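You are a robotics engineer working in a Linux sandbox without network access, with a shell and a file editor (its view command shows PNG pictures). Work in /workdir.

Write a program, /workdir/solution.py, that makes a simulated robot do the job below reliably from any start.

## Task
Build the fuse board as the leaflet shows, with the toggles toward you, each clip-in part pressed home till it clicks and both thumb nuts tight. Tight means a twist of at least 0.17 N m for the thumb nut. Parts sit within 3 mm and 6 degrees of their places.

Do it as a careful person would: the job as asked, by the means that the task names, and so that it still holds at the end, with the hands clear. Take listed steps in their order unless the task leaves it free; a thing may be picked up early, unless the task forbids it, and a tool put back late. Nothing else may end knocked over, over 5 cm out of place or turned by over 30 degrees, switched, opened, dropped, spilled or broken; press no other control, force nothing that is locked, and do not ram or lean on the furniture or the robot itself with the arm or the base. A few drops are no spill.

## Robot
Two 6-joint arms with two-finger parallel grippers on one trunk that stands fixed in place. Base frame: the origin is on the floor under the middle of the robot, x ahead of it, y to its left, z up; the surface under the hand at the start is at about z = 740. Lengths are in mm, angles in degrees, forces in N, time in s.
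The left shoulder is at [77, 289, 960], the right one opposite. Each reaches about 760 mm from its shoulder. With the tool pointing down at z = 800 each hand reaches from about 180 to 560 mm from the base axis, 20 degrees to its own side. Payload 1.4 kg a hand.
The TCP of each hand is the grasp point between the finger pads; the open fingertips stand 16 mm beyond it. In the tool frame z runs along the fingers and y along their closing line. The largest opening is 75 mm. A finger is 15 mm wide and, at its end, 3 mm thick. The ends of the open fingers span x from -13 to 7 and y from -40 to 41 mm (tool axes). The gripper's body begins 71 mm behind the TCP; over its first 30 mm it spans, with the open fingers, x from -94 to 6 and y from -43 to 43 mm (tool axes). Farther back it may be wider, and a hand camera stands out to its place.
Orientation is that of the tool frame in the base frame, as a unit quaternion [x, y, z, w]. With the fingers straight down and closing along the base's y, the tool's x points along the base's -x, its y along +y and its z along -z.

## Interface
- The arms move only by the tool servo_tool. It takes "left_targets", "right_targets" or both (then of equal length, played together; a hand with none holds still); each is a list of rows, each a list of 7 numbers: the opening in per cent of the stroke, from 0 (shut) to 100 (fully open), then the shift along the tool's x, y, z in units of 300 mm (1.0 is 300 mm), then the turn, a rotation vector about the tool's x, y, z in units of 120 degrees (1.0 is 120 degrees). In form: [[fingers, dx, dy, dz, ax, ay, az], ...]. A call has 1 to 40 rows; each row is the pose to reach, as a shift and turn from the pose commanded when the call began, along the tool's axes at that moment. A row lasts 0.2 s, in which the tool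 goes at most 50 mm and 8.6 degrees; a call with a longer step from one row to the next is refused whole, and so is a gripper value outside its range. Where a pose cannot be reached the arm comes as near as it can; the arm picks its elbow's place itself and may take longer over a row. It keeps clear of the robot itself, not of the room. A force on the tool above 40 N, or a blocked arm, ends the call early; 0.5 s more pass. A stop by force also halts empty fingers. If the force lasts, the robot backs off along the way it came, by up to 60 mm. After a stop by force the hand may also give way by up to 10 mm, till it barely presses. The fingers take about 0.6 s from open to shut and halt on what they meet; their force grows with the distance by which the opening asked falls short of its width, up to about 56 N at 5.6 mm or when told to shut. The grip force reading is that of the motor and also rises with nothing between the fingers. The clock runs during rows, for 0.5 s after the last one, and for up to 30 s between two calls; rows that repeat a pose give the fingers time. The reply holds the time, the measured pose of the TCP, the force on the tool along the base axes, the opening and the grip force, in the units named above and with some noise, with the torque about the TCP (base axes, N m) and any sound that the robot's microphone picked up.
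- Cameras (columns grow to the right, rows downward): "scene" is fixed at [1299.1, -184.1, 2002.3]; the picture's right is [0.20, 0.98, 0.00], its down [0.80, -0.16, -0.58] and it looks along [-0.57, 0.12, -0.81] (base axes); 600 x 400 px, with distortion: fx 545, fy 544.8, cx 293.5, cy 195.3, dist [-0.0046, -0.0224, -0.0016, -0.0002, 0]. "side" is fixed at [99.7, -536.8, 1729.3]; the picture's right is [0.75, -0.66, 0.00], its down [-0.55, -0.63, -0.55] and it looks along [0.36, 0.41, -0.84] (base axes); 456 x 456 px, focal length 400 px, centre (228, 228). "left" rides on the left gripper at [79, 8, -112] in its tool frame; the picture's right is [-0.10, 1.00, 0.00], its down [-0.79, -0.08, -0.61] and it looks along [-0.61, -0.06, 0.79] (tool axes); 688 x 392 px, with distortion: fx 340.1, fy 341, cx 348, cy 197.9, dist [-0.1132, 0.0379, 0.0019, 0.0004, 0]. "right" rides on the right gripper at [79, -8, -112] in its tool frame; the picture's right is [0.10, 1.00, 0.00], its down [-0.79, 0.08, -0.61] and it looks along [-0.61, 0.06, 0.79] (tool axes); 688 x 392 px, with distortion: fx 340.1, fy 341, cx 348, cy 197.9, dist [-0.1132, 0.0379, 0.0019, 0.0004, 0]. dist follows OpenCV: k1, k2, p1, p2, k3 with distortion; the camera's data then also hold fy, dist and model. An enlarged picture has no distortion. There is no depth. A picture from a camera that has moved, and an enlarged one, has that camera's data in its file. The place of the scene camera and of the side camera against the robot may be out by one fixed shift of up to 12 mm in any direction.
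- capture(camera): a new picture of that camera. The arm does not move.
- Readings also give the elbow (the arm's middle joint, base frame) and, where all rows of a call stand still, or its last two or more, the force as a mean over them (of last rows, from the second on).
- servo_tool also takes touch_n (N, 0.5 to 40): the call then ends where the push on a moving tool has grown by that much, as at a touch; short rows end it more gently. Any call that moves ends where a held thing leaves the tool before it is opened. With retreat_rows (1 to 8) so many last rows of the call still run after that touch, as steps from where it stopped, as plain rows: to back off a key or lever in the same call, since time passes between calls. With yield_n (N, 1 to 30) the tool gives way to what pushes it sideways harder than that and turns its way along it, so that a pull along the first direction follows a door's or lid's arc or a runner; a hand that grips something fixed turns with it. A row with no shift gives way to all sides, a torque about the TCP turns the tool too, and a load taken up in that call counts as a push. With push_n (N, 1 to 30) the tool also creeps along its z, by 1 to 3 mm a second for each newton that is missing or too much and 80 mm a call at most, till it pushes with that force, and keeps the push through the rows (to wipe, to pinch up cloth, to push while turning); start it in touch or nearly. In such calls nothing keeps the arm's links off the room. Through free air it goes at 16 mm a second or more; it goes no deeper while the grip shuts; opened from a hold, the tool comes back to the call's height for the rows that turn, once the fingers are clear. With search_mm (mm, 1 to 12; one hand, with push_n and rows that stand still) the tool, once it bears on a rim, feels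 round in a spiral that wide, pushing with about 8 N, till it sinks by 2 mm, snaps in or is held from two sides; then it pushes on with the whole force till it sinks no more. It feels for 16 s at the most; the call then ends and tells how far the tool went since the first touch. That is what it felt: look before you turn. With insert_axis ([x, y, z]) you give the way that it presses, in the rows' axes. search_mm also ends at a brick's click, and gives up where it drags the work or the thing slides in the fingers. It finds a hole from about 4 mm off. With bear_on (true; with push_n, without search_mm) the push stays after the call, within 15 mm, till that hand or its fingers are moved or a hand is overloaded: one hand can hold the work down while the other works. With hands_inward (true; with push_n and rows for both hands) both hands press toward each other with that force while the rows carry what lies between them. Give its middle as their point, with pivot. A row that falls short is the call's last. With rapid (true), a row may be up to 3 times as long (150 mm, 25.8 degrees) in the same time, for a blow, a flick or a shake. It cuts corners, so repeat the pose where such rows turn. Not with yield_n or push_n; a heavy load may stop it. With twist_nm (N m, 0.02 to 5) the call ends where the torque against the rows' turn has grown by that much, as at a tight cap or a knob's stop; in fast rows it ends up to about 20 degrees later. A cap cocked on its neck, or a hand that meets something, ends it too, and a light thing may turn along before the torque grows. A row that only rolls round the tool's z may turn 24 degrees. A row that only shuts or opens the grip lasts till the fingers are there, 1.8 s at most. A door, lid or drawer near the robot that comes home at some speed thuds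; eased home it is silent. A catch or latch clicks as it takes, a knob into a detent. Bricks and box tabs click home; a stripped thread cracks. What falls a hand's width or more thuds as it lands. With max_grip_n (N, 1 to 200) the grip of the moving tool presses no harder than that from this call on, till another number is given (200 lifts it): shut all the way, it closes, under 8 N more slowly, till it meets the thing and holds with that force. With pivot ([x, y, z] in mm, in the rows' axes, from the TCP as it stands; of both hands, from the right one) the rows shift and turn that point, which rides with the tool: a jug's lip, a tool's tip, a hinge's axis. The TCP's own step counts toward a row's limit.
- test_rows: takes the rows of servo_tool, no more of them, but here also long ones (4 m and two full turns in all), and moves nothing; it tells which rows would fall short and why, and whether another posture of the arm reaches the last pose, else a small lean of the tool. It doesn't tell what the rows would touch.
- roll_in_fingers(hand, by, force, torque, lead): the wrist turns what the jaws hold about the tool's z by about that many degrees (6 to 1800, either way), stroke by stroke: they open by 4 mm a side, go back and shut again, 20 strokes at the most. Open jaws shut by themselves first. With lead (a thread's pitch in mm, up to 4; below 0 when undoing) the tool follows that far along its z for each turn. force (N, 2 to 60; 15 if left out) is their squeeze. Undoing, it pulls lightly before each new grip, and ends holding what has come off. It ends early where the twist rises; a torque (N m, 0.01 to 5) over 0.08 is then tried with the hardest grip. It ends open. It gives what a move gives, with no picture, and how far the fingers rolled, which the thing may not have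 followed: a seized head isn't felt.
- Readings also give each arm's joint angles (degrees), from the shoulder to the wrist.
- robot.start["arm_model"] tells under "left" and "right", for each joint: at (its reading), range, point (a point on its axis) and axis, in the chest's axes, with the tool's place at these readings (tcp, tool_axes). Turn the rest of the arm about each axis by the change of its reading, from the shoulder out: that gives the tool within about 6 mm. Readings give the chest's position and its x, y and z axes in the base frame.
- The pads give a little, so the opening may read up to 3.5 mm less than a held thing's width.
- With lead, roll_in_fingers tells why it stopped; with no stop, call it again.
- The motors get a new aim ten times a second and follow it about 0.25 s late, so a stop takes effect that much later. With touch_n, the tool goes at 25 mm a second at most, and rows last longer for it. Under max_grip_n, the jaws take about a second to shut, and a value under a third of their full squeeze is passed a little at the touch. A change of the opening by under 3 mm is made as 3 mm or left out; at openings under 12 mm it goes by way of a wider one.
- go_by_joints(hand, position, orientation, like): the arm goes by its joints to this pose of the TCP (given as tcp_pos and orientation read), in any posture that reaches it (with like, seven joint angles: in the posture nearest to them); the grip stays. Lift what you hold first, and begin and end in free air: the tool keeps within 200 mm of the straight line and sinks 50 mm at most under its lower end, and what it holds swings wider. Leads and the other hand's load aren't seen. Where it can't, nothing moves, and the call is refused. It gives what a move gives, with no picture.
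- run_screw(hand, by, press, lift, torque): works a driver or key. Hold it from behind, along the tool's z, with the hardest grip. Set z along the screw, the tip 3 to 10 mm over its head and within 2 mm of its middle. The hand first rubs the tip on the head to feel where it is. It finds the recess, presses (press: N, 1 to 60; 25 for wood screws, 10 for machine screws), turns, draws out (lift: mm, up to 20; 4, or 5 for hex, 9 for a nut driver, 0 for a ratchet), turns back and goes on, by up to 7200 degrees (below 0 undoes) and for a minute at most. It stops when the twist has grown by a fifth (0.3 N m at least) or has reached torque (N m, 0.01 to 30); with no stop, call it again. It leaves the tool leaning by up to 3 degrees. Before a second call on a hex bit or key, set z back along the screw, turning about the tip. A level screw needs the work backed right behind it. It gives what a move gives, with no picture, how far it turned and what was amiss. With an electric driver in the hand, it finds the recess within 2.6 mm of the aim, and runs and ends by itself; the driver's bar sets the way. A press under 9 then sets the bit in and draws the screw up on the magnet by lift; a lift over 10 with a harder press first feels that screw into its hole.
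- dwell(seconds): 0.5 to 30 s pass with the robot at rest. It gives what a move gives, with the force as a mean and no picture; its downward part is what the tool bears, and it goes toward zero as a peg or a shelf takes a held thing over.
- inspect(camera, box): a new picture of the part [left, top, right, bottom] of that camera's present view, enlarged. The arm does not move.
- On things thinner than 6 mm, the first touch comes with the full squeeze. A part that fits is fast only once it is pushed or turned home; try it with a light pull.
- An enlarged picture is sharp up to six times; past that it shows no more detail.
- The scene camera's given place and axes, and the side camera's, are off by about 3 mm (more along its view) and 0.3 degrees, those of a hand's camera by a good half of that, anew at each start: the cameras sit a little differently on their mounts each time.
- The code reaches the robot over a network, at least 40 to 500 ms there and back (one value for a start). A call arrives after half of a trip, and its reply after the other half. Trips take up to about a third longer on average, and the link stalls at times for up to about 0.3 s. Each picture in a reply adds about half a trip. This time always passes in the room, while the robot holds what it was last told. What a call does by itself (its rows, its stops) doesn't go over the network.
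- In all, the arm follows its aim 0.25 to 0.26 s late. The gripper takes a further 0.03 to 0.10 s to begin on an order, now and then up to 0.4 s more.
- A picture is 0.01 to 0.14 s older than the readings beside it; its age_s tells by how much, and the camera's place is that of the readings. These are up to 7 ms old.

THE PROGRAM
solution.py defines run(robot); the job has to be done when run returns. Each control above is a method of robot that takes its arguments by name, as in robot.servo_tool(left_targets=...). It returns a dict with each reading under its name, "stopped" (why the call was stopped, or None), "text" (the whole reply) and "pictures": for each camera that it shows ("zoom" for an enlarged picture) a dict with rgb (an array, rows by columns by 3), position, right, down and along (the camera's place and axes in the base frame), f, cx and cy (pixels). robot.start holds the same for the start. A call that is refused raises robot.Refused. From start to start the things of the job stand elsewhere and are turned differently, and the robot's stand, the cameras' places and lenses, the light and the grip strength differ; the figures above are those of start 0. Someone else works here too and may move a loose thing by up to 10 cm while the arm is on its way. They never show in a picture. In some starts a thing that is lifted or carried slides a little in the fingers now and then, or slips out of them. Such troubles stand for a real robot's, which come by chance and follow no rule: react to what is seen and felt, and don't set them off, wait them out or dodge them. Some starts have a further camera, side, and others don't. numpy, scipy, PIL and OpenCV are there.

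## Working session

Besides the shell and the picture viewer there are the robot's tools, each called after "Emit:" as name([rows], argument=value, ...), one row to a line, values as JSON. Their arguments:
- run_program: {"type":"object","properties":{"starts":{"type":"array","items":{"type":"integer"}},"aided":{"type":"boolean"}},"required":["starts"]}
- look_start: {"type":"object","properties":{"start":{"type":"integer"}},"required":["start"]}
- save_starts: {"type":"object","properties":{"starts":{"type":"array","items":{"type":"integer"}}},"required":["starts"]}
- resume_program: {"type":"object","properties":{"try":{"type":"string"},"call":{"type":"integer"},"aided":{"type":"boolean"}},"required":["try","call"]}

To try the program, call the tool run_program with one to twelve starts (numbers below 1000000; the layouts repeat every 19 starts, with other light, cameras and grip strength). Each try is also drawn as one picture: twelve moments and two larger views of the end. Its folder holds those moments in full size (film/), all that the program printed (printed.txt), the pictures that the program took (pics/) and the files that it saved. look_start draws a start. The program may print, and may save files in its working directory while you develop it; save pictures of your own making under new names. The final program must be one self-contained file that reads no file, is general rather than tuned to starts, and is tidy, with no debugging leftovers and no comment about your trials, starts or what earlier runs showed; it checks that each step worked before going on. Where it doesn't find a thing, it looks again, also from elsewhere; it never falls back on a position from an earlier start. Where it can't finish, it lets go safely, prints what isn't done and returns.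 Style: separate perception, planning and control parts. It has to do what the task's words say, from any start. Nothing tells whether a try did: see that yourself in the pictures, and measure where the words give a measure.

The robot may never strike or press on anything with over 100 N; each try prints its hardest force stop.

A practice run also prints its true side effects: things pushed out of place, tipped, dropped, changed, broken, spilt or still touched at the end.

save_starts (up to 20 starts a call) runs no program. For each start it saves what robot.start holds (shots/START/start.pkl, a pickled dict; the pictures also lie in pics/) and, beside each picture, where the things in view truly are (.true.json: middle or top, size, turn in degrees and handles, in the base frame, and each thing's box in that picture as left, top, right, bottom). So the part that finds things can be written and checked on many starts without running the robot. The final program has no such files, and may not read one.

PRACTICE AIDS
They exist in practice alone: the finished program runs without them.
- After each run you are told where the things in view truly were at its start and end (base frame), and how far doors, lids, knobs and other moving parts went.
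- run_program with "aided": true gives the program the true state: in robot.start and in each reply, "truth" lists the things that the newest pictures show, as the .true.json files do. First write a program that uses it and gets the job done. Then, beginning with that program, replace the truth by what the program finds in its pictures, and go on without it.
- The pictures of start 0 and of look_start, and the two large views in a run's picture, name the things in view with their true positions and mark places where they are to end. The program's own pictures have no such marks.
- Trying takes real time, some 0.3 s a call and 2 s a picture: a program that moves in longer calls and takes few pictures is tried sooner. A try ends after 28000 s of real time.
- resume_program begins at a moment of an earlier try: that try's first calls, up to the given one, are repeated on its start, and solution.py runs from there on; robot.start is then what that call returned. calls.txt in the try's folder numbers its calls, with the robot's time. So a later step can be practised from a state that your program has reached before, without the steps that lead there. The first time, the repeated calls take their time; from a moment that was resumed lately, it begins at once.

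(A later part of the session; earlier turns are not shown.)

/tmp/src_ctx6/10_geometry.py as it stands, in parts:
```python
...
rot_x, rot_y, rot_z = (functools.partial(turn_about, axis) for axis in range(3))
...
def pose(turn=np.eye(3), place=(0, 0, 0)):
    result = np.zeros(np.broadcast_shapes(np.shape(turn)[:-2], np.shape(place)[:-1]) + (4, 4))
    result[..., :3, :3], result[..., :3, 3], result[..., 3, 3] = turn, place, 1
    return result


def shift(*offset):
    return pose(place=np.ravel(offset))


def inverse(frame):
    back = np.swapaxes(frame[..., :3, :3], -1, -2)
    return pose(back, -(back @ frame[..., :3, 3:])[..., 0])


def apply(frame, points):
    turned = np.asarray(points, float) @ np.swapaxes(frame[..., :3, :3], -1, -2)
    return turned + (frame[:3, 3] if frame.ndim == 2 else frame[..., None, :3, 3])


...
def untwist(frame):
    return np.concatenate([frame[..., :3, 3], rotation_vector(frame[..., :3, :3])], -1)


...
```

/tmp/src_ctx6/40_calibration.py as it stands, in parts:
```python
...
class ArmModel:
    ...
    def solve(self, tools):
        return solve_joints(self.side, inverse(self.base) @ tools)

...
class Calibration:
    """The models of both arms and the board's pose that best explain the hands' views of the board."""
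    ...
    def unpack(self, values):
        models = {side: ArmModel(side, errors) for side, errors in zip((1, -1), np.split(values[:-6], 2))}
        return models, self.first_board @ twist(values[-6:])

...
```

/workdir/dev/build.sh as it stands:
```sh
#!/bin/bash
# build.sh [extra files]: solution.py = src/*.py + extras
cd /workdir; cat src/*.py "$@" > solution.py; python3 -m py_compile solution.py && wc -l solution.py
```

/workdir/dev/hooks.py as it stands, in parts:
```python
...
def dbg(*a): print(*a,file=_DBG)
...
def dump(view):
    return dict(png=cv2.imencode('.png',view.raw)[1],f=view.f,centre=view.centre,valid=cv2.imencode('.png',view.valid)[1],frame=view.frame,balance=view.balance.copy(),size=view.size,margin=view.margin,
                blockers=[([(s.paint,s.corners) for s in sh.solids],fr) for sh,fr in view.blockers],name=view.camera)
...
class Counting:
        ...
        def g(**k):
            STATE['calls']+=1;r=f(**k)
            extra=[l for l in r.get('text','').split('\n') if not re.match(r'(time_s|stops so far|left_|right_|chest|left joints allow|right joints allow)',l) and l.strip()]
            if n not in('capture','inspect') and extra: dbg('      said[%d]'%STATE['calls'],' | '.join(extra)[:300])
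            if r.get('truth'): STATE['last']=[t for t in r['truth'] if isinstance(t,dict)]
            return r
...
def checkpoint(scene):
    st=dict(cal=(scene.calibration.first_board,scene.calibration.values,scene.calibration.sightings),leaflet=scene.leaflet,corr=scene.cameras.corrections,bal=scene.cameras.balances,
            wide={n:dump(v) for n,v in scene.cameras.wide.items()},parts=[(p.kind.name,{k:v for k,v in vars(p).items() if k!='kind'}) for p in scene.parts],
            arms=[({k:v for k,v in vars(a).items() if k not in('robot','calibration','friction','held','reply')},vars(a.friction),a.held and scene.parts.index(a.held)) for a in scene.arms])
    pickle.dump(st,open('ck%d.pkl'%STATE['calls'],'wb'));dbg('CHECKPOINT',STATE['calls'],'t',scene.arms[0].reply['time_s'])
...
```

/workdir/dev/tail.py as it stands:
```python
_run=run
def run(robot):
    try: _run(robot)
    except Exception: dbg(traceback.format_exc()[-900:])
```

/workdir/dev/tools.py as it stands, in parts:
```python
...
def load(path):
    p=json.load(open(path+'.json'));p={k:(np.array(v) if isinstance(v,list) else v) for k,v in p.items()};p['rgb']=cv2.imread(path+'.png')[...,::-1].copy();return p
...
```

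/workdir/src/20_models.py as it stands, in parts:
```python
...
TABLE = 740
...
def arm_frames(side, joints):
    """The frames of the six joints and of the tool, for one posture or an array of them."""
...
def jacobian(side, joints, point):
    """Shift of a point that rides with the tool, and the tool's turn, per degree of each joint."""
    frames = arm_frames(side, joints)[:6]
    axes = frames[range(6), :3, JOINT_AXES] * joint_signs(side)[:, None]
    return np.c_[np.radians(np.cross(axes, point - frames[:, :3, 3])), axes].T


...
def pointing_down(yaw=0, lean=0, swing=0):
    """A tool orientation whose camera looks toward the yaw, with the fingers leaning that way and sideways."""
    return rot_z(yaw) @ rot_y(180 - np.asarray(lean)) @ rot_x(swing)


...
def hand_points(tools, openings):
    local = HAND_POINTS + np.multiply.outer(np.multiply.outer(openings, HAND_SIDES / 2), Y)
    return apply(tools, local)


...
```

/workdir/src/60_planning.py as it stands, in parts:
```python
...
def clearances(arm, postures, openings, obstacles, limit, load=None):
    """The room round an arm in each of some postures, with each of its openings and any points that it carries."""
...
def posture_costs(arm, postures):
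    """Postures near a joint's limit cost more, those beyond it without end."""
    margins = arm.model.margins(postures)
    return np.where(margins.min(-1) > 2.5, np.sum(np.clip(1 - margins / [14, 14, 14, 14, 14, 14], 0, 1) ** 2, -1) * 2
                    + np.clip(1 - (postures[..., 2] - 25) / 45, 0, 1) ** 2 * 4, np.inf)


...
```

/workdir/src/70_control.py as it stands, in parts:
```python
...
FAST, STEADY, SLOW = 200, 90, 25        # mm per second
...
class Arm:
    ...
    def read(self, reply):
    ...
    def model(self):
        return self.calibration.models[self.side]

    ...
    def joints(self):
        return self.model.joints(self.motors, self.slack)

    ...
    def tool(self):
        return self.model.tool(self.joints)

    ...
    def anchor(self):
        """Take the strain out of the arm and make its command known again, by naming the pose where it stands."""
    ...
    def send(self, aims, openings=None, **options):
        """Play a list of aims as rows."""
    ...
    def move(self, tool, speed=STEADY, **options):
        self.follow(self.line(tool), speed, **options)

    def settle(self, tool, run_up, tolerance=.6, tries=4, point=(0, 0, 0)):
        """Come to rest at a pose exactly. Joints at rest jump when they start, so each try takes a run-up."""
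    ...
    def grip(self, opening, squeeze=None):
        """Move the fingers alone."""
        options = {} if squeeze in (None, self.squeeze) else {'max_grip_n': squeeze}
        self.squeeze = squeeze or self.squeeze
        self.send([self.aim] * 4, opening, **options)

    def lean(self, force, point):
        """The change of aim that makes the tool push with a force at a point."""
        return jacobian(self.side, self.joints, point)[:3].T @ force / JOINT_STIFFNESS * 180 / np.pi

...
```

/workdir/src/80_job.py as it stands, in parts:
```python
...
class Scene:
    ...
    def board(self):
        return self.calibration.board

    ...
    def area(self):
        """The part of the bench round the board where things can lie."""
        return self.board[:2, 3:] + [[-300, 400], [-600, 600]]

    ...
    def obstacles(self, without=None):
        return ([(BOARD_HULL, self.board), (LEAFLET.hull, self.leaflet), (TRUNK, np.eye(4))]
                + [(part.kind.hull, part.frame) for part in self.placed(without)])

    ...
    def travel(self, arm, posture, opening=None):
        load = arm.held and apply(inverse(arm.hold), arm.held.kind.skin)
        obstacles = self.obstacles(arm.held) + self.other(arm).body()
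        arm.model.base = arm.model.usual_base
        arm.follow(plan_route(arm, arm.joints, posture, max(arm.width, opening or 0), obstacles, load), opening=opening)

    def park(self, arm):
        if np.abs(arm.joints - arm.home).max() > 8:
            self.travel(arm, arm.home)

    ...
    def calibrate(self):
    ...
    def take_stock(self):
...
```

```bash
cd /workdir && cut -c1-170 runs/035_start0/dbg.txt | tail -n +121 | grep -v "refit\|register\|settle\|CHECK\|grip left" | tail -60; cat runs/035_start0/printed.txt | tail -5
```

```text
MOVE grommet left seat 5.7 at [556.  -4.] grip [-4.   0.7 21.3] [ 0.5 -0.  -0.9] [-0.9 -0.  -0.5] 27.9 goal [553.5   0.6 756.9] 0s
    measured [-3.7  3.5 56.3 10.   9.7  0.1]
    at [-2.7  3.  17.  10.1 10.1  0.2] [0.5, 0.2, 1.2] [ 34.  58.  66.  25.  94. -15.]
    measured [-4.   3.4 17.7 10.2 10.   0.5]
    at [-1.7  1.9  5.2 10.1  9.8 -0.1] [-1.3, 0.5, 7.0] 
    at [ 3.6 -2.   3.8 10.1  9.7 -0.2] [2.4, 3.0, 6.3] 
    at [ 4.7 -2.6  2.5 -0.5 -0.7 -0.6] [-6.0, 5.3, 4.3] 
      said[472] stopped in row 4 (left hand): the arm was blocked (hand on something outside); the commanded pose is now the measured one
    anchor [-2.1, 1.7, 5.7] clicks 1
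TROUBLE the grommet did not click ['advance', 'clip_in']
MOVE grommet left set down 5.9 at [556.  -5.] grip [-3.4  0.7 20.9] [ 0.5 -0.  -0.9] [-0.9 -0.  -0.5] 27.9 goal [415.  473.2 740. ] 2s
MOVE grommet left seat 4.7 at [416. 476.] grip [ 5.4  0.  24.3] [-0.5  0.  -0.9] [ 0.9  0.  -0.5] 28 goal [553.5   0.6 756.9] 5s
    reach [ 0.2 -0.6  0.7  0.1  0.2  0.1] q [-26.  31. 125.  -5.  92.   3.]
    measured [ 4.8 -3.6 52.6 13.5  0.2 -0.6]
    at [-0.1  4.4 16.8 14.1  0.2 -0.1] [0.3, -0.8, 1.2] [34. 52. 82.  5. 98. -1.]
    measured [-2.7  5.1 16.4 14.2  0.2  0.2]
    measured [-0.8  3.5 16.  14.1  0.3  0.2]
    at [ 1.6  1.7  3.8 13.7  0.  -0.3] [0.5, 0.9, 3.9] 
    at [ 1.  -0.7  3.3 14.  -0.5 -0. ] [9.3, -2.4, 0.1] 
    at [ 2.6 -1.8  1.3 -0.6 -0.5 -0.1] [-5.3, 2.6, 4.6] 
      said[525] stopped in row 8 (left hand): the arm was blocked (hand on something outside); the commanded pose is now the measured one
    anchor [-1.8, 1.4, 3.9] clicks 1
TROUBLE the grommet did not click ['advance', 'clip_in']
MOVE grommet left set down 5.9 at [555.  -4.] grip [ 1.8 -0.1 21.3] [-0.5 -0.  -0.9] [ 0.9 -0.  -0.5] 27.7 goal [485.  543.2 740. ] 2s
MOVE grommet left seat 4.7 at [488. 546.] grip [-5.4  0.  24.3] [ 0.5  0.  -0.9] [-0.9  0.  -0.5] 28 goal [553.5   0.6 756.9] 4s
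    reach [ 1.1  0.3  0.4 -0.2  0.2  0.2] q [-30.  45.  97.   8.  90.  -1.]
    measured [ 1.1 -2.1 54.9 13.5  0.6 -0.3]
    at [ 0.2  3.9 16.3 14.2  0.4 -0.1] [0.8, 0.6, 1.7] [33. 51. 83.  5. 97. -1.]
    measured [-2.1  4.3 15.8 14.3  0.4  0.2]
    at [ 1.2  2.2  3.6 14.  -0.1 -0.2] [-0.5, 0.2, 5.4] 
    at [ 1.5 -1.2  3.1 14.1 -0.5 -0.1] [8.7, -2.7, -0.2] 
    at [ 2.4 -2.   1.3 -0.5 -0.3 -0.5] [-4.3, 2.9, 4.4] 
      said[578] stopped in row 8 (left hand): the arm was blocked (hand on something outside); the commanded pose is now the measured one
    anchor [-2.0, 0.6, 3.4] clicks 1
TROUBLE the grommet did not click ['advance', 'clip_in']
MOVE grommet left set down 5.9 at [555.  -4.] grip [-4.2  0.4 21.4] [ 0.5 -0.  -0.9] [-0.9 -0.  -0.5] 27.7 goal [485.  543.2 740. ] 2s
MOVE grommet left seat 4.7 at [487. 544.] grip [-5.4  0.  24.3] [ 0.5  0.  -0.9] [-0.9  0.  -0.5] 28 goal [553.5   0.6 756.9] 4s
    reach [-0.1  0.3  0.5  0.2 -0.1  0. ] q [-30.  45.  98.   8.  90.  -0.]
    measured [ 6.5 -1.6 56.8 14.3  0.4 -0.5]
    at [ 0.1  1.1 14.7 13.7 -0.  -0.3] [0.5, -0.4, 1.2] [33. 51. 84.  4. 96. -1.]
    measured [-3.6  2.7 14.1 13.8  0.1  0.2]
    measured [-1.2  3.5 15.4 13.8  0.1  0.2]
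    at [ 0.8  2.5  3.9 14.   0.2 -0.2] [-1.9, 0.1, 7.2] 
    at [ 1.3 -1.2  3.  14.1 -0.1 -0.2] [8.4, -2.6, 0.8] 
    at [ 2.  -2.   1.4 -0.3 -0.3 -0.5] [-4.7, 3.3, 3.7] 
      said[633] stopped in row 8 (left hand): the arm was blocked (hand on something outside); the commanded pose is now the measured one
    anchor [-2.3, 1.4, 3.9] clicks 1
Traceback (most recent call last):
  File "solution.py", line 2208, in run
    try: _run(robot)
         ~~~~^^^^^^^
  File "solution.py", line 2201, in run
    if i in STEPS: job.install(kind,seat)
                   ~~~~~~~~~~~^^^^^^^^^^^
  File "solution.py", line 2120, in new
    r=old(*a,**k)
  File "solution.py", line 2097, in install
    raise Trouble(f'the {kind.name} could not be fitted: {trouble}')
<run_path>.Trouble: the grommet could not be fitted: the grommet did not click
```

```bash
cd /workdir && cat > dev/exp13.py <<'E'
def run(robot):
    robot=Counting(robot)
    scene=Scene(robot);scene.calibrate();scene.take_stock();checkpoint(scene)
    rec=[];rng=np.random.default_rng(1)
    for arm in scene.arms:
        arm.grip(0);n=0
        for bearing,dist in [(-35,270),(-25,420),(-10,600),(0,230),(0,480),(15,350),(20,620),(35,480),(50,260),(55,400)]:
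          for k in range(40):
            b=bearing+rng.normal()*k*.3;d=dist+rng.normal()*k*2
            p=np.array([60,300*arm.side,TABLE])+rot_z(b*arm.side)@X*d
            if p[0]<scene.area[0,0]+25 or abs(p[1]-scene.board[1,3])>570: continue
            R=pointing_down(b*arm.side+rng.uniform(-30,30),max(0,(d-400)/5.5)+rng.uniform(-5,15))
            T=pose(R,p);T=shift((TABLE-hand_points(T,0)[:,2].min())*Z)@T
            q=arm.model.solve(np.array([shift(z*Z)@T for z in (14,-8)]))
            if not np.isfinite(posture_costs(arm,q)).all() or clearances(arm,q[:1],[0],scene.obstacles(),25)[0]<20: continue
            try:
                scene.travel(arm,q[0]);arm.settle(shift(14*Z)@T,12*Z,1.5,1)
                out=[]
                for depth,force in ((-7,0),(-7,5),(-7,10)):
                    if force:
                        push=arm.lean(-force*Z,p);arm.send(np.linspace(arm.aim,aim0+push,4)[[1,2,3,3]])
                    else: arm.move(shift(depth*Z)@T,SLOW,free=False);aim0=arm.aim
                    out.append((hand_points(arm.tool,0)[:,2].min()-TABLE,arm.motors,arm.slack,arm.aim,arm.reply[arm.name+'_ft_force']))
                rec.append((arm.side,T,out));dbg('TOUCH',arm.name,p[:2].round(),[round(o[0],1) for o in out],[o[4][2] for o in out])
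                arm.anchor();arm.move(shift(30*Z)@T,50,free=False)
            except Trouble as e: dbg(e);arm.anchor()
            break
        scene.park(arm)
    pickle.dump((rec,scene.calibration.first_board,scene.calibration.values,scene.calibration.sightings),open('touch.pkl','wb'))
E
dev/build.sh dev/hooks.py dev/exp13.py dev/tail.py
```

```text
2227 solution.py
```

Emit:
run_program(starts=[2,5,6,11,12,13,16,18], aided=true)

```text
start 2: the program ran to its end; ended at 408 s after 206 calls; force stops 0; side effects: none; picture: runs/036_start2/film.png
truly, at the start (base frame, mm): fuse board hood middle [706.0, 386.0, 772.0], turned 97.0 degrees; red toggle main switch middle [652.0, 97.0, 758.0], turned 155.0 degrees; blue toggle safety switch middle [484.0, -472.0, 758.0], turned 4.0 degrees; green toggle breaker middle [486.0, -313.0, 776.0], turned -80.0 degrees; orange toggle breaker middle [592.0, -176.0, 776.0], turned -83.0 degrees; black toggle breaker middle [467.0, -363.0, 776.0], turned -85.0 degrees; black toggle breaker middle [725.0, -295.0, 776.0], turned -86.0 degrees; purple toggle breaker middle [491.0, -271.0, 776.0], turned -92.0 degrees; yellow toggle breaker middle [653.0, -414.0, 776.0], turned -79.0 degrees; end stop middle [678.0, -143.0, 745.0], turned -32.0 degrees; end stop middle [280.0, 26.0, 745.0], turned -43.0 degrees; blue terminal bar middle [374.0, -200.0, 747.0], turned 30.0 degrees; green terminal bar middle [261.0, -153.0, 747.0], turned 94.0 degrees; cable grommet middle [375.0, 491.0, 752.0], turned -135.0 degrees; cable grommet middle [395.0, 226.0, 752.0], turned -20.0 degrees; cable grommet middle [335.0, 109.0, 752.0], turned 86.0 degrees
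truly, at the end (base frame, mm): fuse board hood middle [706.0, 386.0, 772.0], turned 97.0 degrees; red toggle main switch middle [652.0, 97.0, 758.0], turned 155.0 degrees; blue toggle safety switch middle [484.0, -472.0, 758.0], turned 4.0 degrees; green toggle breaker middle [486.0, -313.0, 776.0], turned -80.0 degrees; orange toggle breaker middle [592.0, -176.0, 776.0], turned -83.0 degrees; black toggle breaker middle [467.0, -363.0, 776.0], turned -85.0 degrees; black toggle breaker middle [725.0, -295.0, 776.0], turned -86.0 degrees; purple toggle breaker middle [491.0, -271.0, 776.0], turned -92.0 degrees; yellow toggle breaker middle [653.0, -414.0, 776.0], turned -79.0 degrees; end stop middle [678.0, -143.0, 745.0], turned -32.0 degrees; end stop middle [280.0, 26.0, 745.0], turned -43.0 degrees; blue terminal bar middle [374.0, -200.0, 747.0], turned 30.0 degrees; green terminal bar middle [261.0, -153.0, 747.0], turned 94.0 degrees; cable grommet middle [375.0, 491.0, 752.0], turned -135.0 degrees; cable grommet middle [395.0, 226.0, 752.0], turned -20.0 degrees; cable grommet middle [335.0, 109.0, 752.0], turned 86.0 degrees

start 5: the program ran to its end; ended at 335 s after 174 calls; force stops 0; side effects: none; picture: runs/036_start5/film.png
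truly, at the start (base frame, mm): fuse board hood middle [652.0, 335.0, 772.0], turned -97.0 degrees; red toggle main switch middle [543.0, -540.0, 758.0], turned -48.0 degrees; blue toggle safety switch middle [589.0, -262.0, 758.0], turned -120.0 degrees; green toggle breaker middle [364.0, -321.0, 776.0], turned -58.0 degrees; orange toggle breaker middle [459.0, -235.0, 776.0], turned -81.0 degrees; black toggle breaker middle [487.0, -407.0, 776.0], turned -73.0 degrees; black toggle breaker middle [634.0, -366.0, 776.0], turned -71.0 degrees; purple toggle breaker middle [472.0, -322.0, 776.0], turned -79.0 degrees; yellow toggle breaker middle [601.0, -442.0, 776.0], turned -108.0 degrees; end stop middle [632.0, -1.0, 745.0], turned 153.0 degrees; end stop middle [637.0, -82.0, 745.0], turned 44.0 degrees; blue terminal bar middle [290.0, -112.0, 747.0], turned -49.0 degrees; green terminal bar middle [286.0, -208.0, 747.0], turned -26.0 degrees; cable grommet middle [266.0, 355.0, 752.0], turned -30.0 degrees; cable grommet middle [508.0, 186.0, 752.0], turned -79.0 degrees; cable grommet middle [351.0, 163.0, 752.0], turned -94.0 degrees
truly, at the end (base frame, mm): fuse board hood middle [652.0, 335.0, 772.0], turned -97.0 degrees; red toggle main switch middle [543.0, -540.0, 758.0], turned -48.0 degrees; blue toggle safety switch middle [589.0, -262.0, 758.0], turned -120.0 degrees; green toggle breaker middle [364.0, -321.0, 776.0], turned -58.0 degrees; orange toggle breaker middle [459.0, -235.0, 776.0], turned -81.0 degrees; black toggle breaker middle [487.0, -407.0, 776.0], turned -73.0 degrees; black toggle breaker middle [634.0, -366.0, 776.0], turned -71.0 degrees; purple toggle breaker middle [472.0, -322.0, 776.0], turned -79.0 degrees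; yellow toggle breaker middle [601.0, -442.0, 776.0], turned -108.0 degrees; end stop middle [632.0, -1.0, 745.0], turned 153.0 degrees; end stop middle [637.0, -82.0, 745.0], turned 44.0 degrees; blue terminal bar middle [290.0, -112.0, 747.0], turned -49.0 degrees; green terminal bar middle [286.0, -208.0, 747.0], turned -26.0 degrees; cable grommet middle [266.0, 355.0, 752.0], turned -30.0 degrees; cable grommet middle [508.0, 186.0, 752.0], turned -79.0 degrees; cable grommet middle [351.0, 163.0, 752.0], turned -94.0 degrees

start 6: the program ran to its end; ended at 423 s after 210 calls; force stops 0; side effects: none; picture: runs/036_start6/film.png
truly, at the start (base frame, mm): fuse board hood middle [738.0, 322.0, 772.0], turned 174.0 degrees; red toggle main switch middle [587.0, -271.0, 758.0], turned -33.0 degrees; blue toggle safety switch middle [665.0, -117.0, 758.0], turned -14.0 degrees; green toggle breaker middle [439.0, -341.0, 776.0], turned -89.0 degrees; orange toggle breaker middle [450.0, -232.0, 776.0], turned -110.0 degrees; black toggle breaker middle [365.0, -411.0, 776.0], turned -73.0 degrees; black toggle breaker middle [473.0, -390.0, 776.0], turned -87.0 degrees; purple toggle breaker middle [475.0, -305.0, 776.0], turned -89.0 degrees; yellow toggle breaker middle [680.0, -440.0, 776.0], turned -79.0 degrees; end stop middle [619.0, -370.0, 745.0], turned -95.0 degrees; end stop middle [270.0, -80.0, 745.0], turned 100.0 degrees; blue terminal bar middle [282.0, -333.0, 747.0], turned -25.0 degrees; green terminal bar middle [519.0, -174.0, 747.0], turned -167.0 degrees; cable grommet middle [650.0, 57.0, 752.0], turned -19.0 degrees; cable grommet middle [658.0, 162.0, 752.0], turned 144.0 degrees; cable grommet middle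 [284.0, 235.0, 752.0], turned 142.0 degrees
truly, at the end (base frame, mm): fuse board hood middle [738.0, 322.0, 772.0], turned 174.0 degrees; red toggle main switch middle [587.0, -271.0, 758.0], turned -33.0 degrees; blue toggle safety switch middle [665.0, -117.0, 758.0], turned -14.0 degrees; green toggle breaker middle [439.0, -341.0, 776.0], turned -89.0 degrees; orange toggle breaker middle [450.0, -232.0, 776.0], turned -110.0 degrees; black toggle breaker middle [365.0, -411.0, 776.0], turned -73.0 degrees; black toggle breaker middle [473.0, -390.0, 776.0], turned -87.0 degrees; purple toggle breaker middle [475.0, -305.0, 776.0], turned -89.0 degrees; yellow toggle breaker middle [680.0, -440.0, 776.0], turned -79.0 degrees; end stop middle [619.0, -370.0, 745.0], turned -95.0 degrees; end stop middle [270.0, -80.0, 745.0], turned 100.0 degrees; blue terminal bar middle [282.0, -333.0, 747.0], turned -25.0 degrees; green terminal bar middle [519.0, -174.0, 747.0], turned -167.0 degrees; cable grommet middle [650.0, 57.0, 752.0], turned -19.0 degrees; cable grommet middle [658.0, 162.0, 752.0], turned 144.0 degrees; cable grommet middle [284.0, 235.0, 752.0], turned 142.0 degrees

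start 11: the program ran to its end; ended at 496 s after 198 calls; force stops 0; side effects: none; picture: runs/036_start11/film.png
truly, at the start (base frame, mm): fuse board hood middle [619.0, 337.0, 772.0], turned -91.0 degrees; red toggle main switch middle [635.0, -339.0, 758.0], turned 139.0 degrees; blue toggle safety switch middle [338.0, -226.0, 758.0], turned 59.0 degrees; green toggle breaker middle [498.0, -398.0, 776.0], turned -86.0 degrees; orange toggle breaker middle [508.0, -258.0, 776.0], turned -105.0 degrees; black toggle breaker middle [486.0, -452.0, 776.0], turned -97.0 degrees; black toggle breaker middle [628.0, -452.0, 776.0], turned -98.0 degrees; purple toggle breaker middle [400.0, -335.0, 776.0], turned -96.0 degrees; yellow toggle breaker middle [689.0, -498.0, 776.0], turned -93.0 degrees; end stop middle [626.0, -233.0, 745.0], turned 93.0 degrees; end stop middle [656.0, -12.0, 745.0], turned 19.0 degrees; blue terminal bar middle [291.0, -418.0, 747.0], turned -150.0 degrees; green terminal bar middle [485.0, -533.0, 747.0], turned -156.0 degrees; cable grommet middle [238.0, 244.0, 752.0], turned 8.0 degrees; cable grommet middle [312.0, -11.0, 752.0], turned 144.0 degrees; cable grommet middle [308.0, 170.0, 752.0], turned 62.0 degrees
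truly, at the end (base frame, mm): fuse board hood middle [619.0, 337.0, 772.0], turned -91.0 degrees; red toggle main switch middle [635.0, -339.0, 758.0], turned 139.0 degrees; blue toggle safety switch middle [338.0, -226.0, 758.0], turned 59.0 degrees; green toggle breaker middle [498.0, -398.0, 776.0], turned -86.0 degrees; orange toggle breaker middle [508.0, -258.0, 776.0], turned -105.0 degrees; black toggle breaker middle [486.0, -452.0, 776.0], turned -97.0 degrees; black toggle breaker middle [628.0, -452.0, 776.0], turned -98.0 degrees; purple toggle breaker middle [400.0, -335.0, 776.0], turned -96.0 degrees; yellow toggle breaker middle [689.0, -498.0, 776.0], turned -93.0 degrees; end stop middle [626.0, -233.0, 745.0], turned 93.0 degrees; end stop middle [656.0, -12.0, 745.0], turned 19.0 degrees; blue terminal bar middle [291.0, -418.0, 747.0], turned -150.0 degrees; green terminal bar middle [485.0, -533.0, 747.0], turned -156.0 degrees; cable grommet middle [238.0, 244.0, 752.0], turned 8.0 degrees; cable grommet middle [312.0, -11.0, 752.0], turned 144.0 degrees; cable grommet middle [308.0, 170.0, 752.0], turned 62.0 degrees

start 12: the program ran to its end; ended at 353 s after 180 calls; force stops 0; side effects: none; picture: runs/036_start12/film.png
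truly, at the start (base frame, mm): fuse board hood middle [765.0, 291.0, 772.0], turned -65.0 degrees; red toggle main switch middle [554.0, -283.0, 776.0], turned -109.0 degrees; blue toggle safety switch middle [535.0, -632.0, 758.0], turned 86.0 degrees; green toggle breaker middle [469.0, -467.0, 776.0], turned -85.0 degrees; orange toggle breaker middle [409.0, -330.0, 776.0], turned -121.0 degrees; black toggle breaker middle [576.0, -407.0, 776.0], turned -125.0 degrees; black toggle breaker middle [591.0, -492.0, 776.0], turned -108.0 degrees; purple toggle breaker middle [466.0, -394.0, 776.0], turned -105.0 degrees; yellow toggle breaker middle [595.0, -559.0, 776.0], turned -89.0 degrees; end stop middle [645.0, -131.0, 745.0], turned 170.0 degrees; end stop middle [247.0, -154.0, 745.0], turned -111.0 degrees; blue terminal bar middle [340.0, -127.0, 747.0], turned -97.0 degrees; green terminal bar middle [332.0, -489.0, 747.0], turned 166.0 degrees; cable grommet middle [627.0, -23.0, 752.0], turned -83.0 degrees; cable grommet middle [453.0, 191.0, 752.0], turned -90.0 degrees; cable grommet middle [290.0, 138.0, 752.0], turned 14.0 degrees
truly, at the end (base frame, mm): fuse board hood middle [765.0, 291.0, 772.0], turned -65.0 degrees; red toggle main switch middle [554.0, -283.0, 776.0], turned -109.0 degrees; blue toggle safety switch middle [535.0, -632.0, 758.0], turned 86.0 degrees; green toggle breaker middle [469.0, -467.0, 776.0], turned -85.0 degrees; orange toggle breaker middle [409.0, -330.0, 776.0], turned -121.0 degrees; black toggle breaker middle [576.0, -407.0, 776.0], turned -125.0 degrees; black toggle breaker middle [591.0, -492.0, 776.0], turned -108.0 degrees; purple toggle breaker middle [466.0, -394.0, 776.0], turned -105.0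 degrees; yellow toggle breaker middle [595.0, -559.0, 776.0], turned -89.0 degrees; end stop middle [645.0, -131.0, 745.0], turned 170.0 degrees; end stop middle [247.0, -154.0, 745.0], turned -111.0 degrees; blue terminal bar middle [340.0, -127.0, 747.0], turned -97.0 degrees; green terminal bar middle [332.0, -489.0, 747.0], turned 166.0 degrees; cable grommet middle [627.0, -23.0, 752.0], turned -83.0 degrees; cable grommet middle [453.0, 191.0, 752.0], turned -90.0 degrees; cable grommet middle [290.0, 138.0, 752.0], turned 14.0 degrees

start 13: the program ran to its end; ended at 421 s after 193 calls; force stops 0; side effects: none; picture: runs/036_start13/film.png
truly, at the start (base frame, mm): fuse board hood middle [723.0, 356.0, 772.0], turned -144.0 degrees; red toggle main switch middle [247.0, -330.0, 758.0], turned -171.0 degrees; blue toggle safety switch middle [330.0, -496.0, 758.0], turned 110.0 degrees; green toggle breaker middle [355.0, -341.0, 776.0], turned -99.0 degrees; orange toggle breaker middle [506.0, -171.0, 776.0], turned -87.0 degrees; black toggle breaker middle [497.0, -339.0, 776.0], turned -86.0 degrees; black toggle breaker middle [508.0, -405.0, 776.0], turned -89.0 degrees; purple toggle breaker middle [572.0, -239.0, 776.0], turned -59.0 degrees; yellow toggle breaker middle [616.0, -408.0, 776.0], turned -74.0 degrees; end stop middle [286.0, 36.0, 745.0], turned 9.0 degrees; end stop middle [636.0, -127.0, 745.0], turned -85.0 degrees; blue terminal bar middle [395.0, -234.0, 747.0], turned 23.0 degrees; green terminal bar middle [355.0, -43.0, 747.0], turned -84.0 degrees; cable grommet middle [434.0, 214.0, 752.0], turned -42.0 degrees; cable grommet middle [312.0, 100.0, 752.0], turned -20.0 degrees; cable grommet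 middle [205.0, 278.0, 752.0], turned -178.0 degrees
truly, at the end (base frame, mm): fuse board hood middle [723.0, 356.0, 772.0], turned -144.0 degrees; red toggle main switch middle [247.0, -330.0, 758.0], turned -171.0 degrees; blue toggle safety switch middle [330.0, -496.0, 758.0], turned 110.0 degrees; green toggle breaker middle [355.0, -341.0, 776.0], turned -99.0 degrees; orange toggle breaker middle [506.0, -171.0, 776.0], turned -87.0 degrees; black toggle breaker middle [497.0, -339.0, 776.0], turned -86.0 degrees; black toggle breaker middle [508.0, -405.0, 776.0], turned -89.0 degrees; purple toggle breaker middle [572.0, -239.0, 776.0], turned -59.0 degrees; yellow toggle breaker middle [616.0, -408.0, 776.0], turned -74.0 degrees; end stop middle [286.0, 36.0, 745.0], turned 9.0 degrees; end stop middle [636.0, -127.0, 745.0], turned -85.0 degrees; blue terminal bar middle [395.0, -234.0, 747.0], turned 23.0 degrees; green terminal bar middle [355.0, -43.0, 747.0], turned -84.0 degrees; cable grommet middle [434.0, 214.0, 752.0], turned -42.0 degrees; cable grommet middle [312.0, 100.0, 752.0], turned -20.0 degrees; cable grommet middle [205.0, 278.0, 752.0], turned -178.0 degrees

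start 16: the program ran to its end; ended at 419 s after 188 calls; force stops 0; side effects: none; picture: runs/036_start16/film.png
truly, at the start (base frame, mm): fuse board hood middle [778.0, 214.0, 772.0], turned 161.0 degrees; red toggle main switch middle [650.0, -128.0, 758.0], turned -56.0 degrees; blue toggle safety switch middle [634.0, -361.0, 758.0], turned -150.0 degrees; green toggle breaker middle [369.0, -387.0, 776.0], turned -89.0 degrees; orange toggle breaker middle [548.0, -271.0, 776.0], turned -80.0 degrees; black toggle breaker middle [415.0, -513.0, 776.0], turned -83.0 degrees; black toggle breaker middle [587.0, -451.0, 776.0], turned -99.0 degrees; purple toggle breaker middle [472.0, -361.0, 776.0], turned -74.0 degrees; yellow toggle breaker middle [583.0, -553.0, 776.0], turned -64.0 degrees; end stop middle [340.0, -29.0, 745.0], turned -171.0 degrees; end stop middle [662.0, 40.0, 745.0], turned -108.0 degrees; blue terminal bar middle [703.0, -496.0, 747.0], turned 116.0 degrees; green terminal bar middle [397.0, -595.0, 747.0], turned 60.0 degrees; cable grommet middle [353.0, -210.0, 752.0], turned -30.0 degrees; cable grommet middle [425.0, 438.0, 752.0], turned 126.0 degrees; cable grommet middle [217.0, 98.0, 752.0], turned 150.0 degrees
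truly, at the end (base frame, mm): fuse board hood middle [778.0, 214.0, 772.0], turned 161.0 degrees; red toggle main switch middle [650.0, -128.0, 758.0], turned -56.0 degrees; blue toggle safety switch middle [634.0, -361.0, 758.0], turned -150.0 degrees; green toggle breaker middle [369.0, -387.0, 776.0], turned -89.0 degrees; orange toggle breaker middle [548.0, -271.0, 776.0], turned -80.0 degrees; black toggle breaker middle [415.0, -513.0, 776.0], turned -83.0 degrees; black toggle breaker middle [587.0, -451.0, 776.0], turned -99.0 degrees; purple toggle breaker middle [472.0, -361.0, 776.0], turned -74.0 degrees; yellow toggle breaker middle [583.0, -553.0, 776.0], turned -64.0 degrees; end stop middle [340.0, -29.0, 745.0], turned -171.0 degrees; end stop middle [662.0, 40.0, 745.0], turned -108.0 degrees; blue terminal bar middle [703.0, -496.0, 747.0], turned 116.0 degrees; green terminal bar middle [397.0, -595.0, 747.0], turned 60.0 degrees; cable grommet middle [353.0, -210.0, 752.0], turned -30.0 degrees; cable grommet middle [425.0, 438.0, 752.0], turned 126.0 degrees; cable grommet middle [217.0, 98.0, 752.0], turned 150.0 degrees

start 18: the program ran to its end; ended at 428 s after 208 calls; force stops 0; side effects: none; picture: runs/036_start18/film.png
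truly, at the start (base frame, mm): fuse board hood middle [640.0, 456.0, 772.0], turned 105.0 degrees; red toggle main switch middle [655.0, 54.0, 758.0], turned 58.0 degrees; blue toggle safety switch middle [265.0, -332.0, 758.0], turned -72.0 degrees; green toggle breaker middle [568.0, -239.0, 776.0], turned -84.0 degrees; orange toggle breaker middle [568.0, -98.0, 776.0], turned -53.0 degrees; black toggle breaker middle [453.0, -325.0, 776.0], turned -116.0 degrees; black toggle breaker middle [679.0, -250.0, 776.0], turned -61.0 degrees; purple toggle breaker middle [485.0, -177.0, 776.0], turned -86.0 degrees; yellow toggle breaker middle [653.0, -331.0, 776.0], turned -92.0 degrees; end stop middle [374.0, -81.0, 745.0], turned -97.0 degrees; end stop middle [329.0, 74.0, 745.0], turned 57.0 degrees; blue terminal bar middle [664.0, -133.0, 747.0], turned 168.0 degrees; green terminal bar middle [245.0, -51.0, 747.0], turned -75.0 degrees; cable grommet middle [393.0, 437.0, 752.0], turned -113.0 degrees; cable grommet middle [400.0, 368.0, 752.0], turned 174.0 degrees; cable grommet middle [303.0, 204.0, 752.0], turned -11.0 degrees
truly, at the end (base frame, mm): fuse board hood middle [640.0, 456.0, 772.0], turned 105.0 degrees; red toggle main switch middle [655.0, 54.0, 758.0], turned 58.0 degrees; blue toggle safety switch middle [265.0, -332.0, 758.0], turned -72.0 degrees; green toggle breaker middle [568.0, -239.0, 776.0], turned -84.0 degrees; orange toggle breaker middle [568.0, -98.0, 776.0], turned -53.0 degrees; black toggle breaker middle [453.0, -325.0, 776.0], turned -116.0 degrees; black toggle breaker middle [679.0, -250.0, 776.0], turned -61.0 degrees; purple toggle breaker middle [485.0, -177.0, 776.0], turned -86.0 degrees; yellow toggle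 breaker middle [653.0, -331.0, 776.0], turned -92.0 degrees; end stop middle [374.0, -81.0, 745.0], turned -97.0 degrees; end stop middle [329.0, 74.0, 745.0], turned 57.0 degrees; blue terminal bar middle [664.0, -133.0, 747.0], turned 168.0 degrees; green terminal bar middle [245.0, -51.0, 747.0], turned -75.0 degrees; cable grommet middle [393.0, 437.0, 752.0], turned -113.0 degrees; cable grommet middle [400.0, 368.0, 752.0], turned 174.0 degrees; cable grommet middle [303.0, 204.0, 752.0], turned -11.0 degrees
```

```bash
cd /workdir; for s in 2 5 6 11 12 13 16 18; do echo "s$s: $(grep TOUCH runs/036_start$s/dbg.txt | python3 -c "
import sys,re
for l in sys.stdin:
    n=[float(x) for x in re.findall(r'-?\d+\.?\d*',l.replace('np.float64',''))]
    print('%s(%d,%d)%.1f/%.1f'%(l.split()[1][0],n[0],n[1],n[2],n[4]-n[2]),end=' ')
")"; grep -v "TOUCH\|settle\|stock\|CHECK\|grip" runs/036_start$s/dbg.txt | head -3; done
```

```text
s2: l(279,147)-0.4/-0.3 l(426,267)-0.9/-0.5 l(637,178)-0.6/-2.9 l(307,314)-0.5/-0.3 l(362,394)-0.5/-0.2 l(398,391)-0.7/-0.5 l(453,575)-0.1/-1.1 l(261,559)0.4/-0.5 l(279,595)0.9/-0.7 r(319,-113)-0.8/-0.5 r(456,-155)-1.0/-0.8 r(296,-299)-0.5/-0.2 r(479,-172)-1.1/-0.6 r(377,-410)-0.1/-0.4 r(388,-511)0.8/-0.6 r(355,-433)0.1/-0.5 r(338,-519)1.0/-0.6 
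    anchor [-1.0, 0.2, 0.7] clicks 0
    anchor [0.0, -0.8, 0.4] clicks 0
    anchor [-1.6, 0.3, 20.3] clicks 0
s5: l(279,147)-0.1/-0.2 l(394,219)-0.3/-0.6 l(623,86)0.2/-3.4 l(302,293)0.1/-0.3 l(404,247)-0.2/-0.4 l(398,391)-0.2/-0.7 l(466,561)0.6/-1.7 l(262,548)0.8/-0.7 l(264,548)0.8/-0.7 r(366,-427)0.5/-0.5 r(455,-568)1.7/-1.2 r(260,-503)0.9/-0.5 r(256,-555)1.5/-0.4 
    anchor [-0.4, -0.3, -0.2] clicks 0
    anchor [-0.1, 0.4, -0.7] clicks 0
    anchor [0.4, -0.9, 20.7] clicks 0
s6: l(279,147)-0.1/-0.6 l(535,213)-0.5/-2.3 l(300,288)-0.2/-0.5 l(540,300)-0.5/-2.0 l(402,485)0.5/-1.4 l(643,512)1.4/-3.7 l(462,562)1.1/-2.2 l(251,530)1.4/-1.0 l(392,485)0.4/-1.3 r(285,-149)-0.8/-0.3 r(345,-180)-0.7/-0.2 r(324,-299)-0.1/-0.3 r(555,-358)1.5/-1.7 r(424,-511)2.6/-1.1 r(643,-512)4.1/-3.5 r(439,-563)3.2/-1.1 r(279,-568)3.0/-0.7 r(287,-569)2.7/-0.7 
    anchor [-0.4, 1.1, 0.6] clicks 0
    anchor [0.4, 0.2, 0.5] clicks 0
    anchor [1.7, 1.3, 22.9] clicks 0
s11: l(290,112)-0.6/-0.3 l(453,138)-0.8/-0.9 l(577,159)-0.0/-2.0 l(306,291)-0.3/-0.4 l(357,401)0.2/-0.4 l(420,505)1.1/-1.2 l(306,492)0.9/-0.7 r(281,-145)1.2/-0.9 r(295,-109)1.2/-0.9 r(370,-480)-0.8/-1.5 r(649,-564)8.0/-12.7 r(461,-599)-0.3/-3.1 r(307,-470)0.3/-1.4 r(282,-618)1.2/-1.7 
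    anchor [0.7, 0.2, -0.6] clicks 0
    anchor [-0.6, 0.4, -0.9] clicks 0
    anchor [0.0, 1.5, 22.5] clicks 0
s12: l(322,175)-0.3/-0.5 l(442,146)-0.4/-1.1 l(647,195)0.0/-2.9 l(344,276)-0.3/-0.4 l(513,403)0.3/-1.7 l(398,391)0.0/-0.7 l(637,457)1.1/-2.7 l(372,454)0.6/-0.7 r(332,-264)-0.5/0.0 r(335,-410)-0.1/-0.2 r(453,-575)1.2/-1.0 r(247,-560)1.1/-0.5 r(289,-628)1.4/-0.7 
    anchor [0.3, -0.8, 0.0] clicks 0
    anchor [0.9, 0.6, -0.7] clicks 0
    anchor [0.4, 0.4, 23.1] clicks 0
s13: l(300,160)-1.0/-0.6 l(379,188)-1.3/-1.0 l(578,206)-1.2/-2.7 l(300,288)-1.0/-0.8 l(532,310)-1.1/-2.4 l(422,326)-1.2/-1.3 l(643,512)0.3/-3.8 l(544,447)-0.6/-2.8 l(262,548)0.1/-0.9 l(264,548)0.1/-0.8 r(295,-143)-0.7/-1.0 r(387,-431)-2.6/-1.8 r(642,-512)-4.8/-4.5 r(457,-560)-3.0/-3.4 
    anchor [-0.3, -1.0, 0.0] clicks 0
    anchor [0.6, 0.1, 0.1] clicks 0
    anchor [-0.2, 1.2, 20.9] clicks 0
s16: l(279,147)0.5/-0.3 l(441,123)0.1/-0.8 l(587,309)0.3/-1.4 l(388,215)0.5/-0.4 l(540,300)0.2/-1.1 l(398,391)0.7/-0.5 l(611,466)2.6/-2.5 r(293,-148)-1.4/-0.6 r(328,-140)-1.4/-0.8 r(338,-303)-1.2/-0.6 r(304,-309)-1.4/-0.5 r(433,-608)2.0/-2.6 r(236,-554)0.5/-0.7 r(289,-628)1.7/-1.3 
    anchor [1.0, -0.2, 0.0] clicks 0
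    anchor [0.4, -0.4, 0.5] clicks 0
    anchor [-2.3, 1.4, 22.1] clicks 0
s18: l(279,147)-1.9/-0.8 l(645,197)0.4/-3.6 l(297,299)-1.9/-0.8 l(487,299)-1.0/-2.1 l(442,422)-0.6/-1.9 l(462,648)2.3/-3.1 l(453,575)0.9/-2.5 l(289,628)1.7/-1.7 r(291,-139)-1.2/-0.3 r(437,-100)-1.4/-1.4 r(627,-399)0.5/-2.9 r(556,-359)-0.1/-1.8 r(397,-392)-0.2/-0.6 r(564,-465)0.9/-2.1 
    anchor [1.0, 0.8, -0.5] clicks 0
    anchor [0.1, -0.5, 0.1] clicks 0
    anchor [0.4, 1.6, 18.3] clicks 0
```

```bash
cd /workdir && for s in 2 5 6 11 12 13 16 18; do cp runs/036_start$s/survey*.pkl dev/data/$s.pkl; done; cat > dev/flex.py <<'E'
exec(open('/workdir/dev/tools.py').read())
from scipy.optimize import nnls,least_squares
D={s:pickle.load(open(f'runs/036_start{s}/touch.pkl','rb')) for s in (2,5,6,11,12,13,16,18)}
for s,(rec,fb,vals,sg) in D.items():
    A=[];b=[]
    for side,T,out in rec:
        if abs(out[2][0]-out[0][0])>8: continue
        q=out[1][1];J=jacobian(side,q,T[:3,3])[2]*57.3/1000  # m per rad
        A.append(J[1:5]**2*10*17.45);b.append(out[0][0]-out[2][0])   # mm per (deg/Nm)
    A=np.array(A);b=np.array(b);c,r=nnls(A,b);print(s,c.round(3),'rms %.2f'%(r/len(b)**.5))
E
python3 dev/flex.py
```

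```text
2 [0.   0.11 0.41 0.  ] rms 0.18
5 [0.   0.13 0.4  0.  ] rms 0.21
6 [0.01 0.11 0.16 2.6 ] rms 0.23
11 [0.   0.16 0.35 1.33] rms 0.40
12 [0.   0.11 0.23 0.  ] rms 0.23
13 [0.05 0.06 0.02 0.  ] rms 0.34
16 [0.02 0.07 0.16 0.  ] rms 0.32
18 [0.06 0.   0.   0.  ] rms 0.36
```

```bash
cd /workdir && cat > dev/flex2.py <<'E'
exec(open('/workdir/dev/tools.py').read())
D={s:pickle.load(open(f'runs/036_start{s}/touch.pkl','rb')) for s in (2,5,6,11,12,13,16,18)}
def loads(side,q):
    F=arm_frames(side,q);P=[apply(F[1],(0,0,150)),apply(F[2],(-50,0,130)),apply(F[3],(0,0,40)),apply(F[6],(-35,0,-110))];m=[1.5,1.2,.5,1.0]
    return -np.array([sum(mm*9.81*jacobian(side,q,p)[2,j]*57.3/1000 for k,(p,mm) in enumerate(zip(P,m)) if j<=(1,2,3,5)[k]) for j in range(6)])
NAMES=['tiltx','tilty','c2','c3','c4','c5','s4','s5','touch','L1','L2','L3','L4']
def resid(s,x,g):
    rec,fb,vals,sg,LD=D[s];C=Calibration(fb);v=x.copy()
    for k,side in ((0,1),(24,-1)): v[k+21]+=g[0]*side;v[k+22]+=g[1]
    models,B=C.unpack(v);out=[]
    def dq(L): return np.r_[0,g[2:6]*L[1:5],0]+np.r_[0,0,0,g[6]*np.tanh(L[3]/.1),g[7]*np.tanh(L[4]/.1),0]
    for side in (1,-1):
        m=models[side];k=[i for i,a in enumerate(sg) if a[0]==side]
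        q=np.array([m.joints(sg[i][1],sg[i][2])+dq(LD[0][i]) for i in k])
        miss=untwist(inverse(B)@m.tool(q)@m.mount@np.array([sg[i][3] for i in k]))
        out.append((np.array([sg[i][4] for i in k])@miss[...,None]).ravel())
    t=[]
    for side in (1,-1):
        m=models[side];k=[i for i,a in enumerate(rec) if a[0]==side and abs(a[2][2][0]-a[2][0][0])<8]
        q=np.array([m.joints(rec[i][2][0][1],rec[i][2][0][2])+dq(LD[1][i]) for i in k])
        t.append(apply(m.tool(q),[(6,0,16),(-6.5,0,16)])[...,2].min(1)-TABLE-g[8])
    return np.concatenate(out),np.concatenate(t)
for s in D:
    rec,fb,vals,sg=D[s];D[s]=(rec,fb,vals,sg,([loads(a[0],a[1]+vals[(a[0]<0)*24:][:6]) for a in sg],[loads(a[0],a[2][0][1]+vals[(a[0]<0)*24:][:6]) for a in rec]))
S=Calibration.SPREAD;G=9;lin={}
for s in D:
    x=D[s][2];g=np.zeros(G);r=np.concatenate(resid(s,x,g));ns=len(resid(s,x,g)[0])
    Jx=np.array([(np.concatenate(resid(s,x+d*.01,g))-r)*100 for d in np.diag(S)]).T
    Jg=np.array([(np.concatenate(resid(s,x,g+d*.001))-r)*1000 for d in np.eye(G)]).T
    lin[s]=(r-Jx@(x/S),Jx,Jg,ns)
pickle.dump(lin,open('/tmp/lin.pkl','wb'))
def ev(free,scale={}):
    A=np.zeros((G,G));b=np.zeros(G);c=0;ld=0;sc=np.ones(len(S))
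    for k,v in scale.items(): sc[k]=sc[k+24]=v
    for r,Jx,Jg,ns in lin.values():
        n=np.r_[np.ones(ns),np.full(len(r)-ns,.3)];K=np.diag(n**2)+(Jx*sc)@(Jx*sc).T;Ki=np.linalg.inv(K);A+=Jg.T@Ki@Jg;b+=Jg.T@Ki@r;c+=r@Ki@r;ld+=np.linalg.slogdet(K)[1]
    i=[NAMES.index(f) for f in free];g=np.zeros(G);g[i]=-np.linalg.solve(A[np.ix_(i,i)],b[i]);e=[]
    for r,Jx,Jg,ns in lin.values():
        rr=r+Jg@g;J=Jx*sc;x=-np.linalg.solve(J[:ns].T@J[:ns]+np.eye(len(S)),J[:ns].T@rr[:ns]);e.append((rr+J@x)[ns:])
    print(free,scale,g[i].round(3),'nll %.0f'%(c+b@g+ld),'predicted touch rms %.2f max %.1f'%(np.sqrt(np.mean(np.concatenate(e)**2)),np.abs(np.concatenate(e)).max()))
for f in (['touch'],['touch','tiltx'],['touch','tiltx','tilty'],['touch','c2'],['touch','c3'],['touch','c4'],['touch','s4'],['touch','tiltx','tilty','c2','c3','c4','c5','s4','s5'],['touch','tiltx','tilty','c2','c3']): ev(f)
for sc in (.3,.6,1.5): ev(['touch','tiltx','tilty','c2','c3'],{21:sc,22:sc})
E
timeout 500 python3 dev/flex2.py
```

```text
['touch'] {} [-0.87] nll 1356 predicted touch rms 1.57 max 5.0
['touch', 'tiltx'] {} [-0.84  0.11] nll 1353 predicted touch rms 1.77 max 5.5
['touch', 'tiltx', 'tilty'] {} [-0.87  0.12 -0.45] nll 1316 predicted touch rms 1.39 max 5.3
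['touch', 'c2'] {} [-1.42  0.02] nll 1339 predicted touch rms 1.38 max 4.2
['touch', 'c3'] {} [-1.23  0.06] nll 1344 predicted touch rms 1.45 max 4.5
['touch', 'c4'] {} [-0.87  0.26] nll 1333 predicted touch rms 1.59 max 4.7
['touch', 's4'] {} [-0.9   0.12] nll 1341 predicted touch rms 1.61 max 5.0
['touch', 'tiltx', 'tilty', 'c2', 'c3', 'c4', 'c5', 's4', 's5'] {} [-0.89  0.11 -0.52  0.02 -0.01  0.27  0.42  0.08  0.03] nll 1241 predicted touch rms 0.98 max 3.7
['touch', 'tiltx', 'tilty', 'c2', 'c3'] {} [-1.55  0.11 -0.49  0.02  0.04] nll 1292 predicted touch rms 1.12 max 4.3
['touch', 'tiltx', 'tilty', 'c2', 'c3'] {21: 0.3, 22: 0.3} [-1.53  0.12 -0.48  0.02  0.04] nll 1325 predicted touch rms 1.06 max 3.9
['touch', 'tiltx', 'tilty', 'c2', 'c3'] {21: 0.6, 22: 0.6} [-1.54  0.11 -0.48  0.02  0.04] nll 1291 predicted touch rms 1.04 max 4.1
['touch', 'tiltx', 'tilty', 'c2', 'c3'] {21: 1.5, 22: 1.5} [-1.55  0.11 -0.49  0.02  0.04] nll 1303 predicted touch rms 1.28 max 4.6
```

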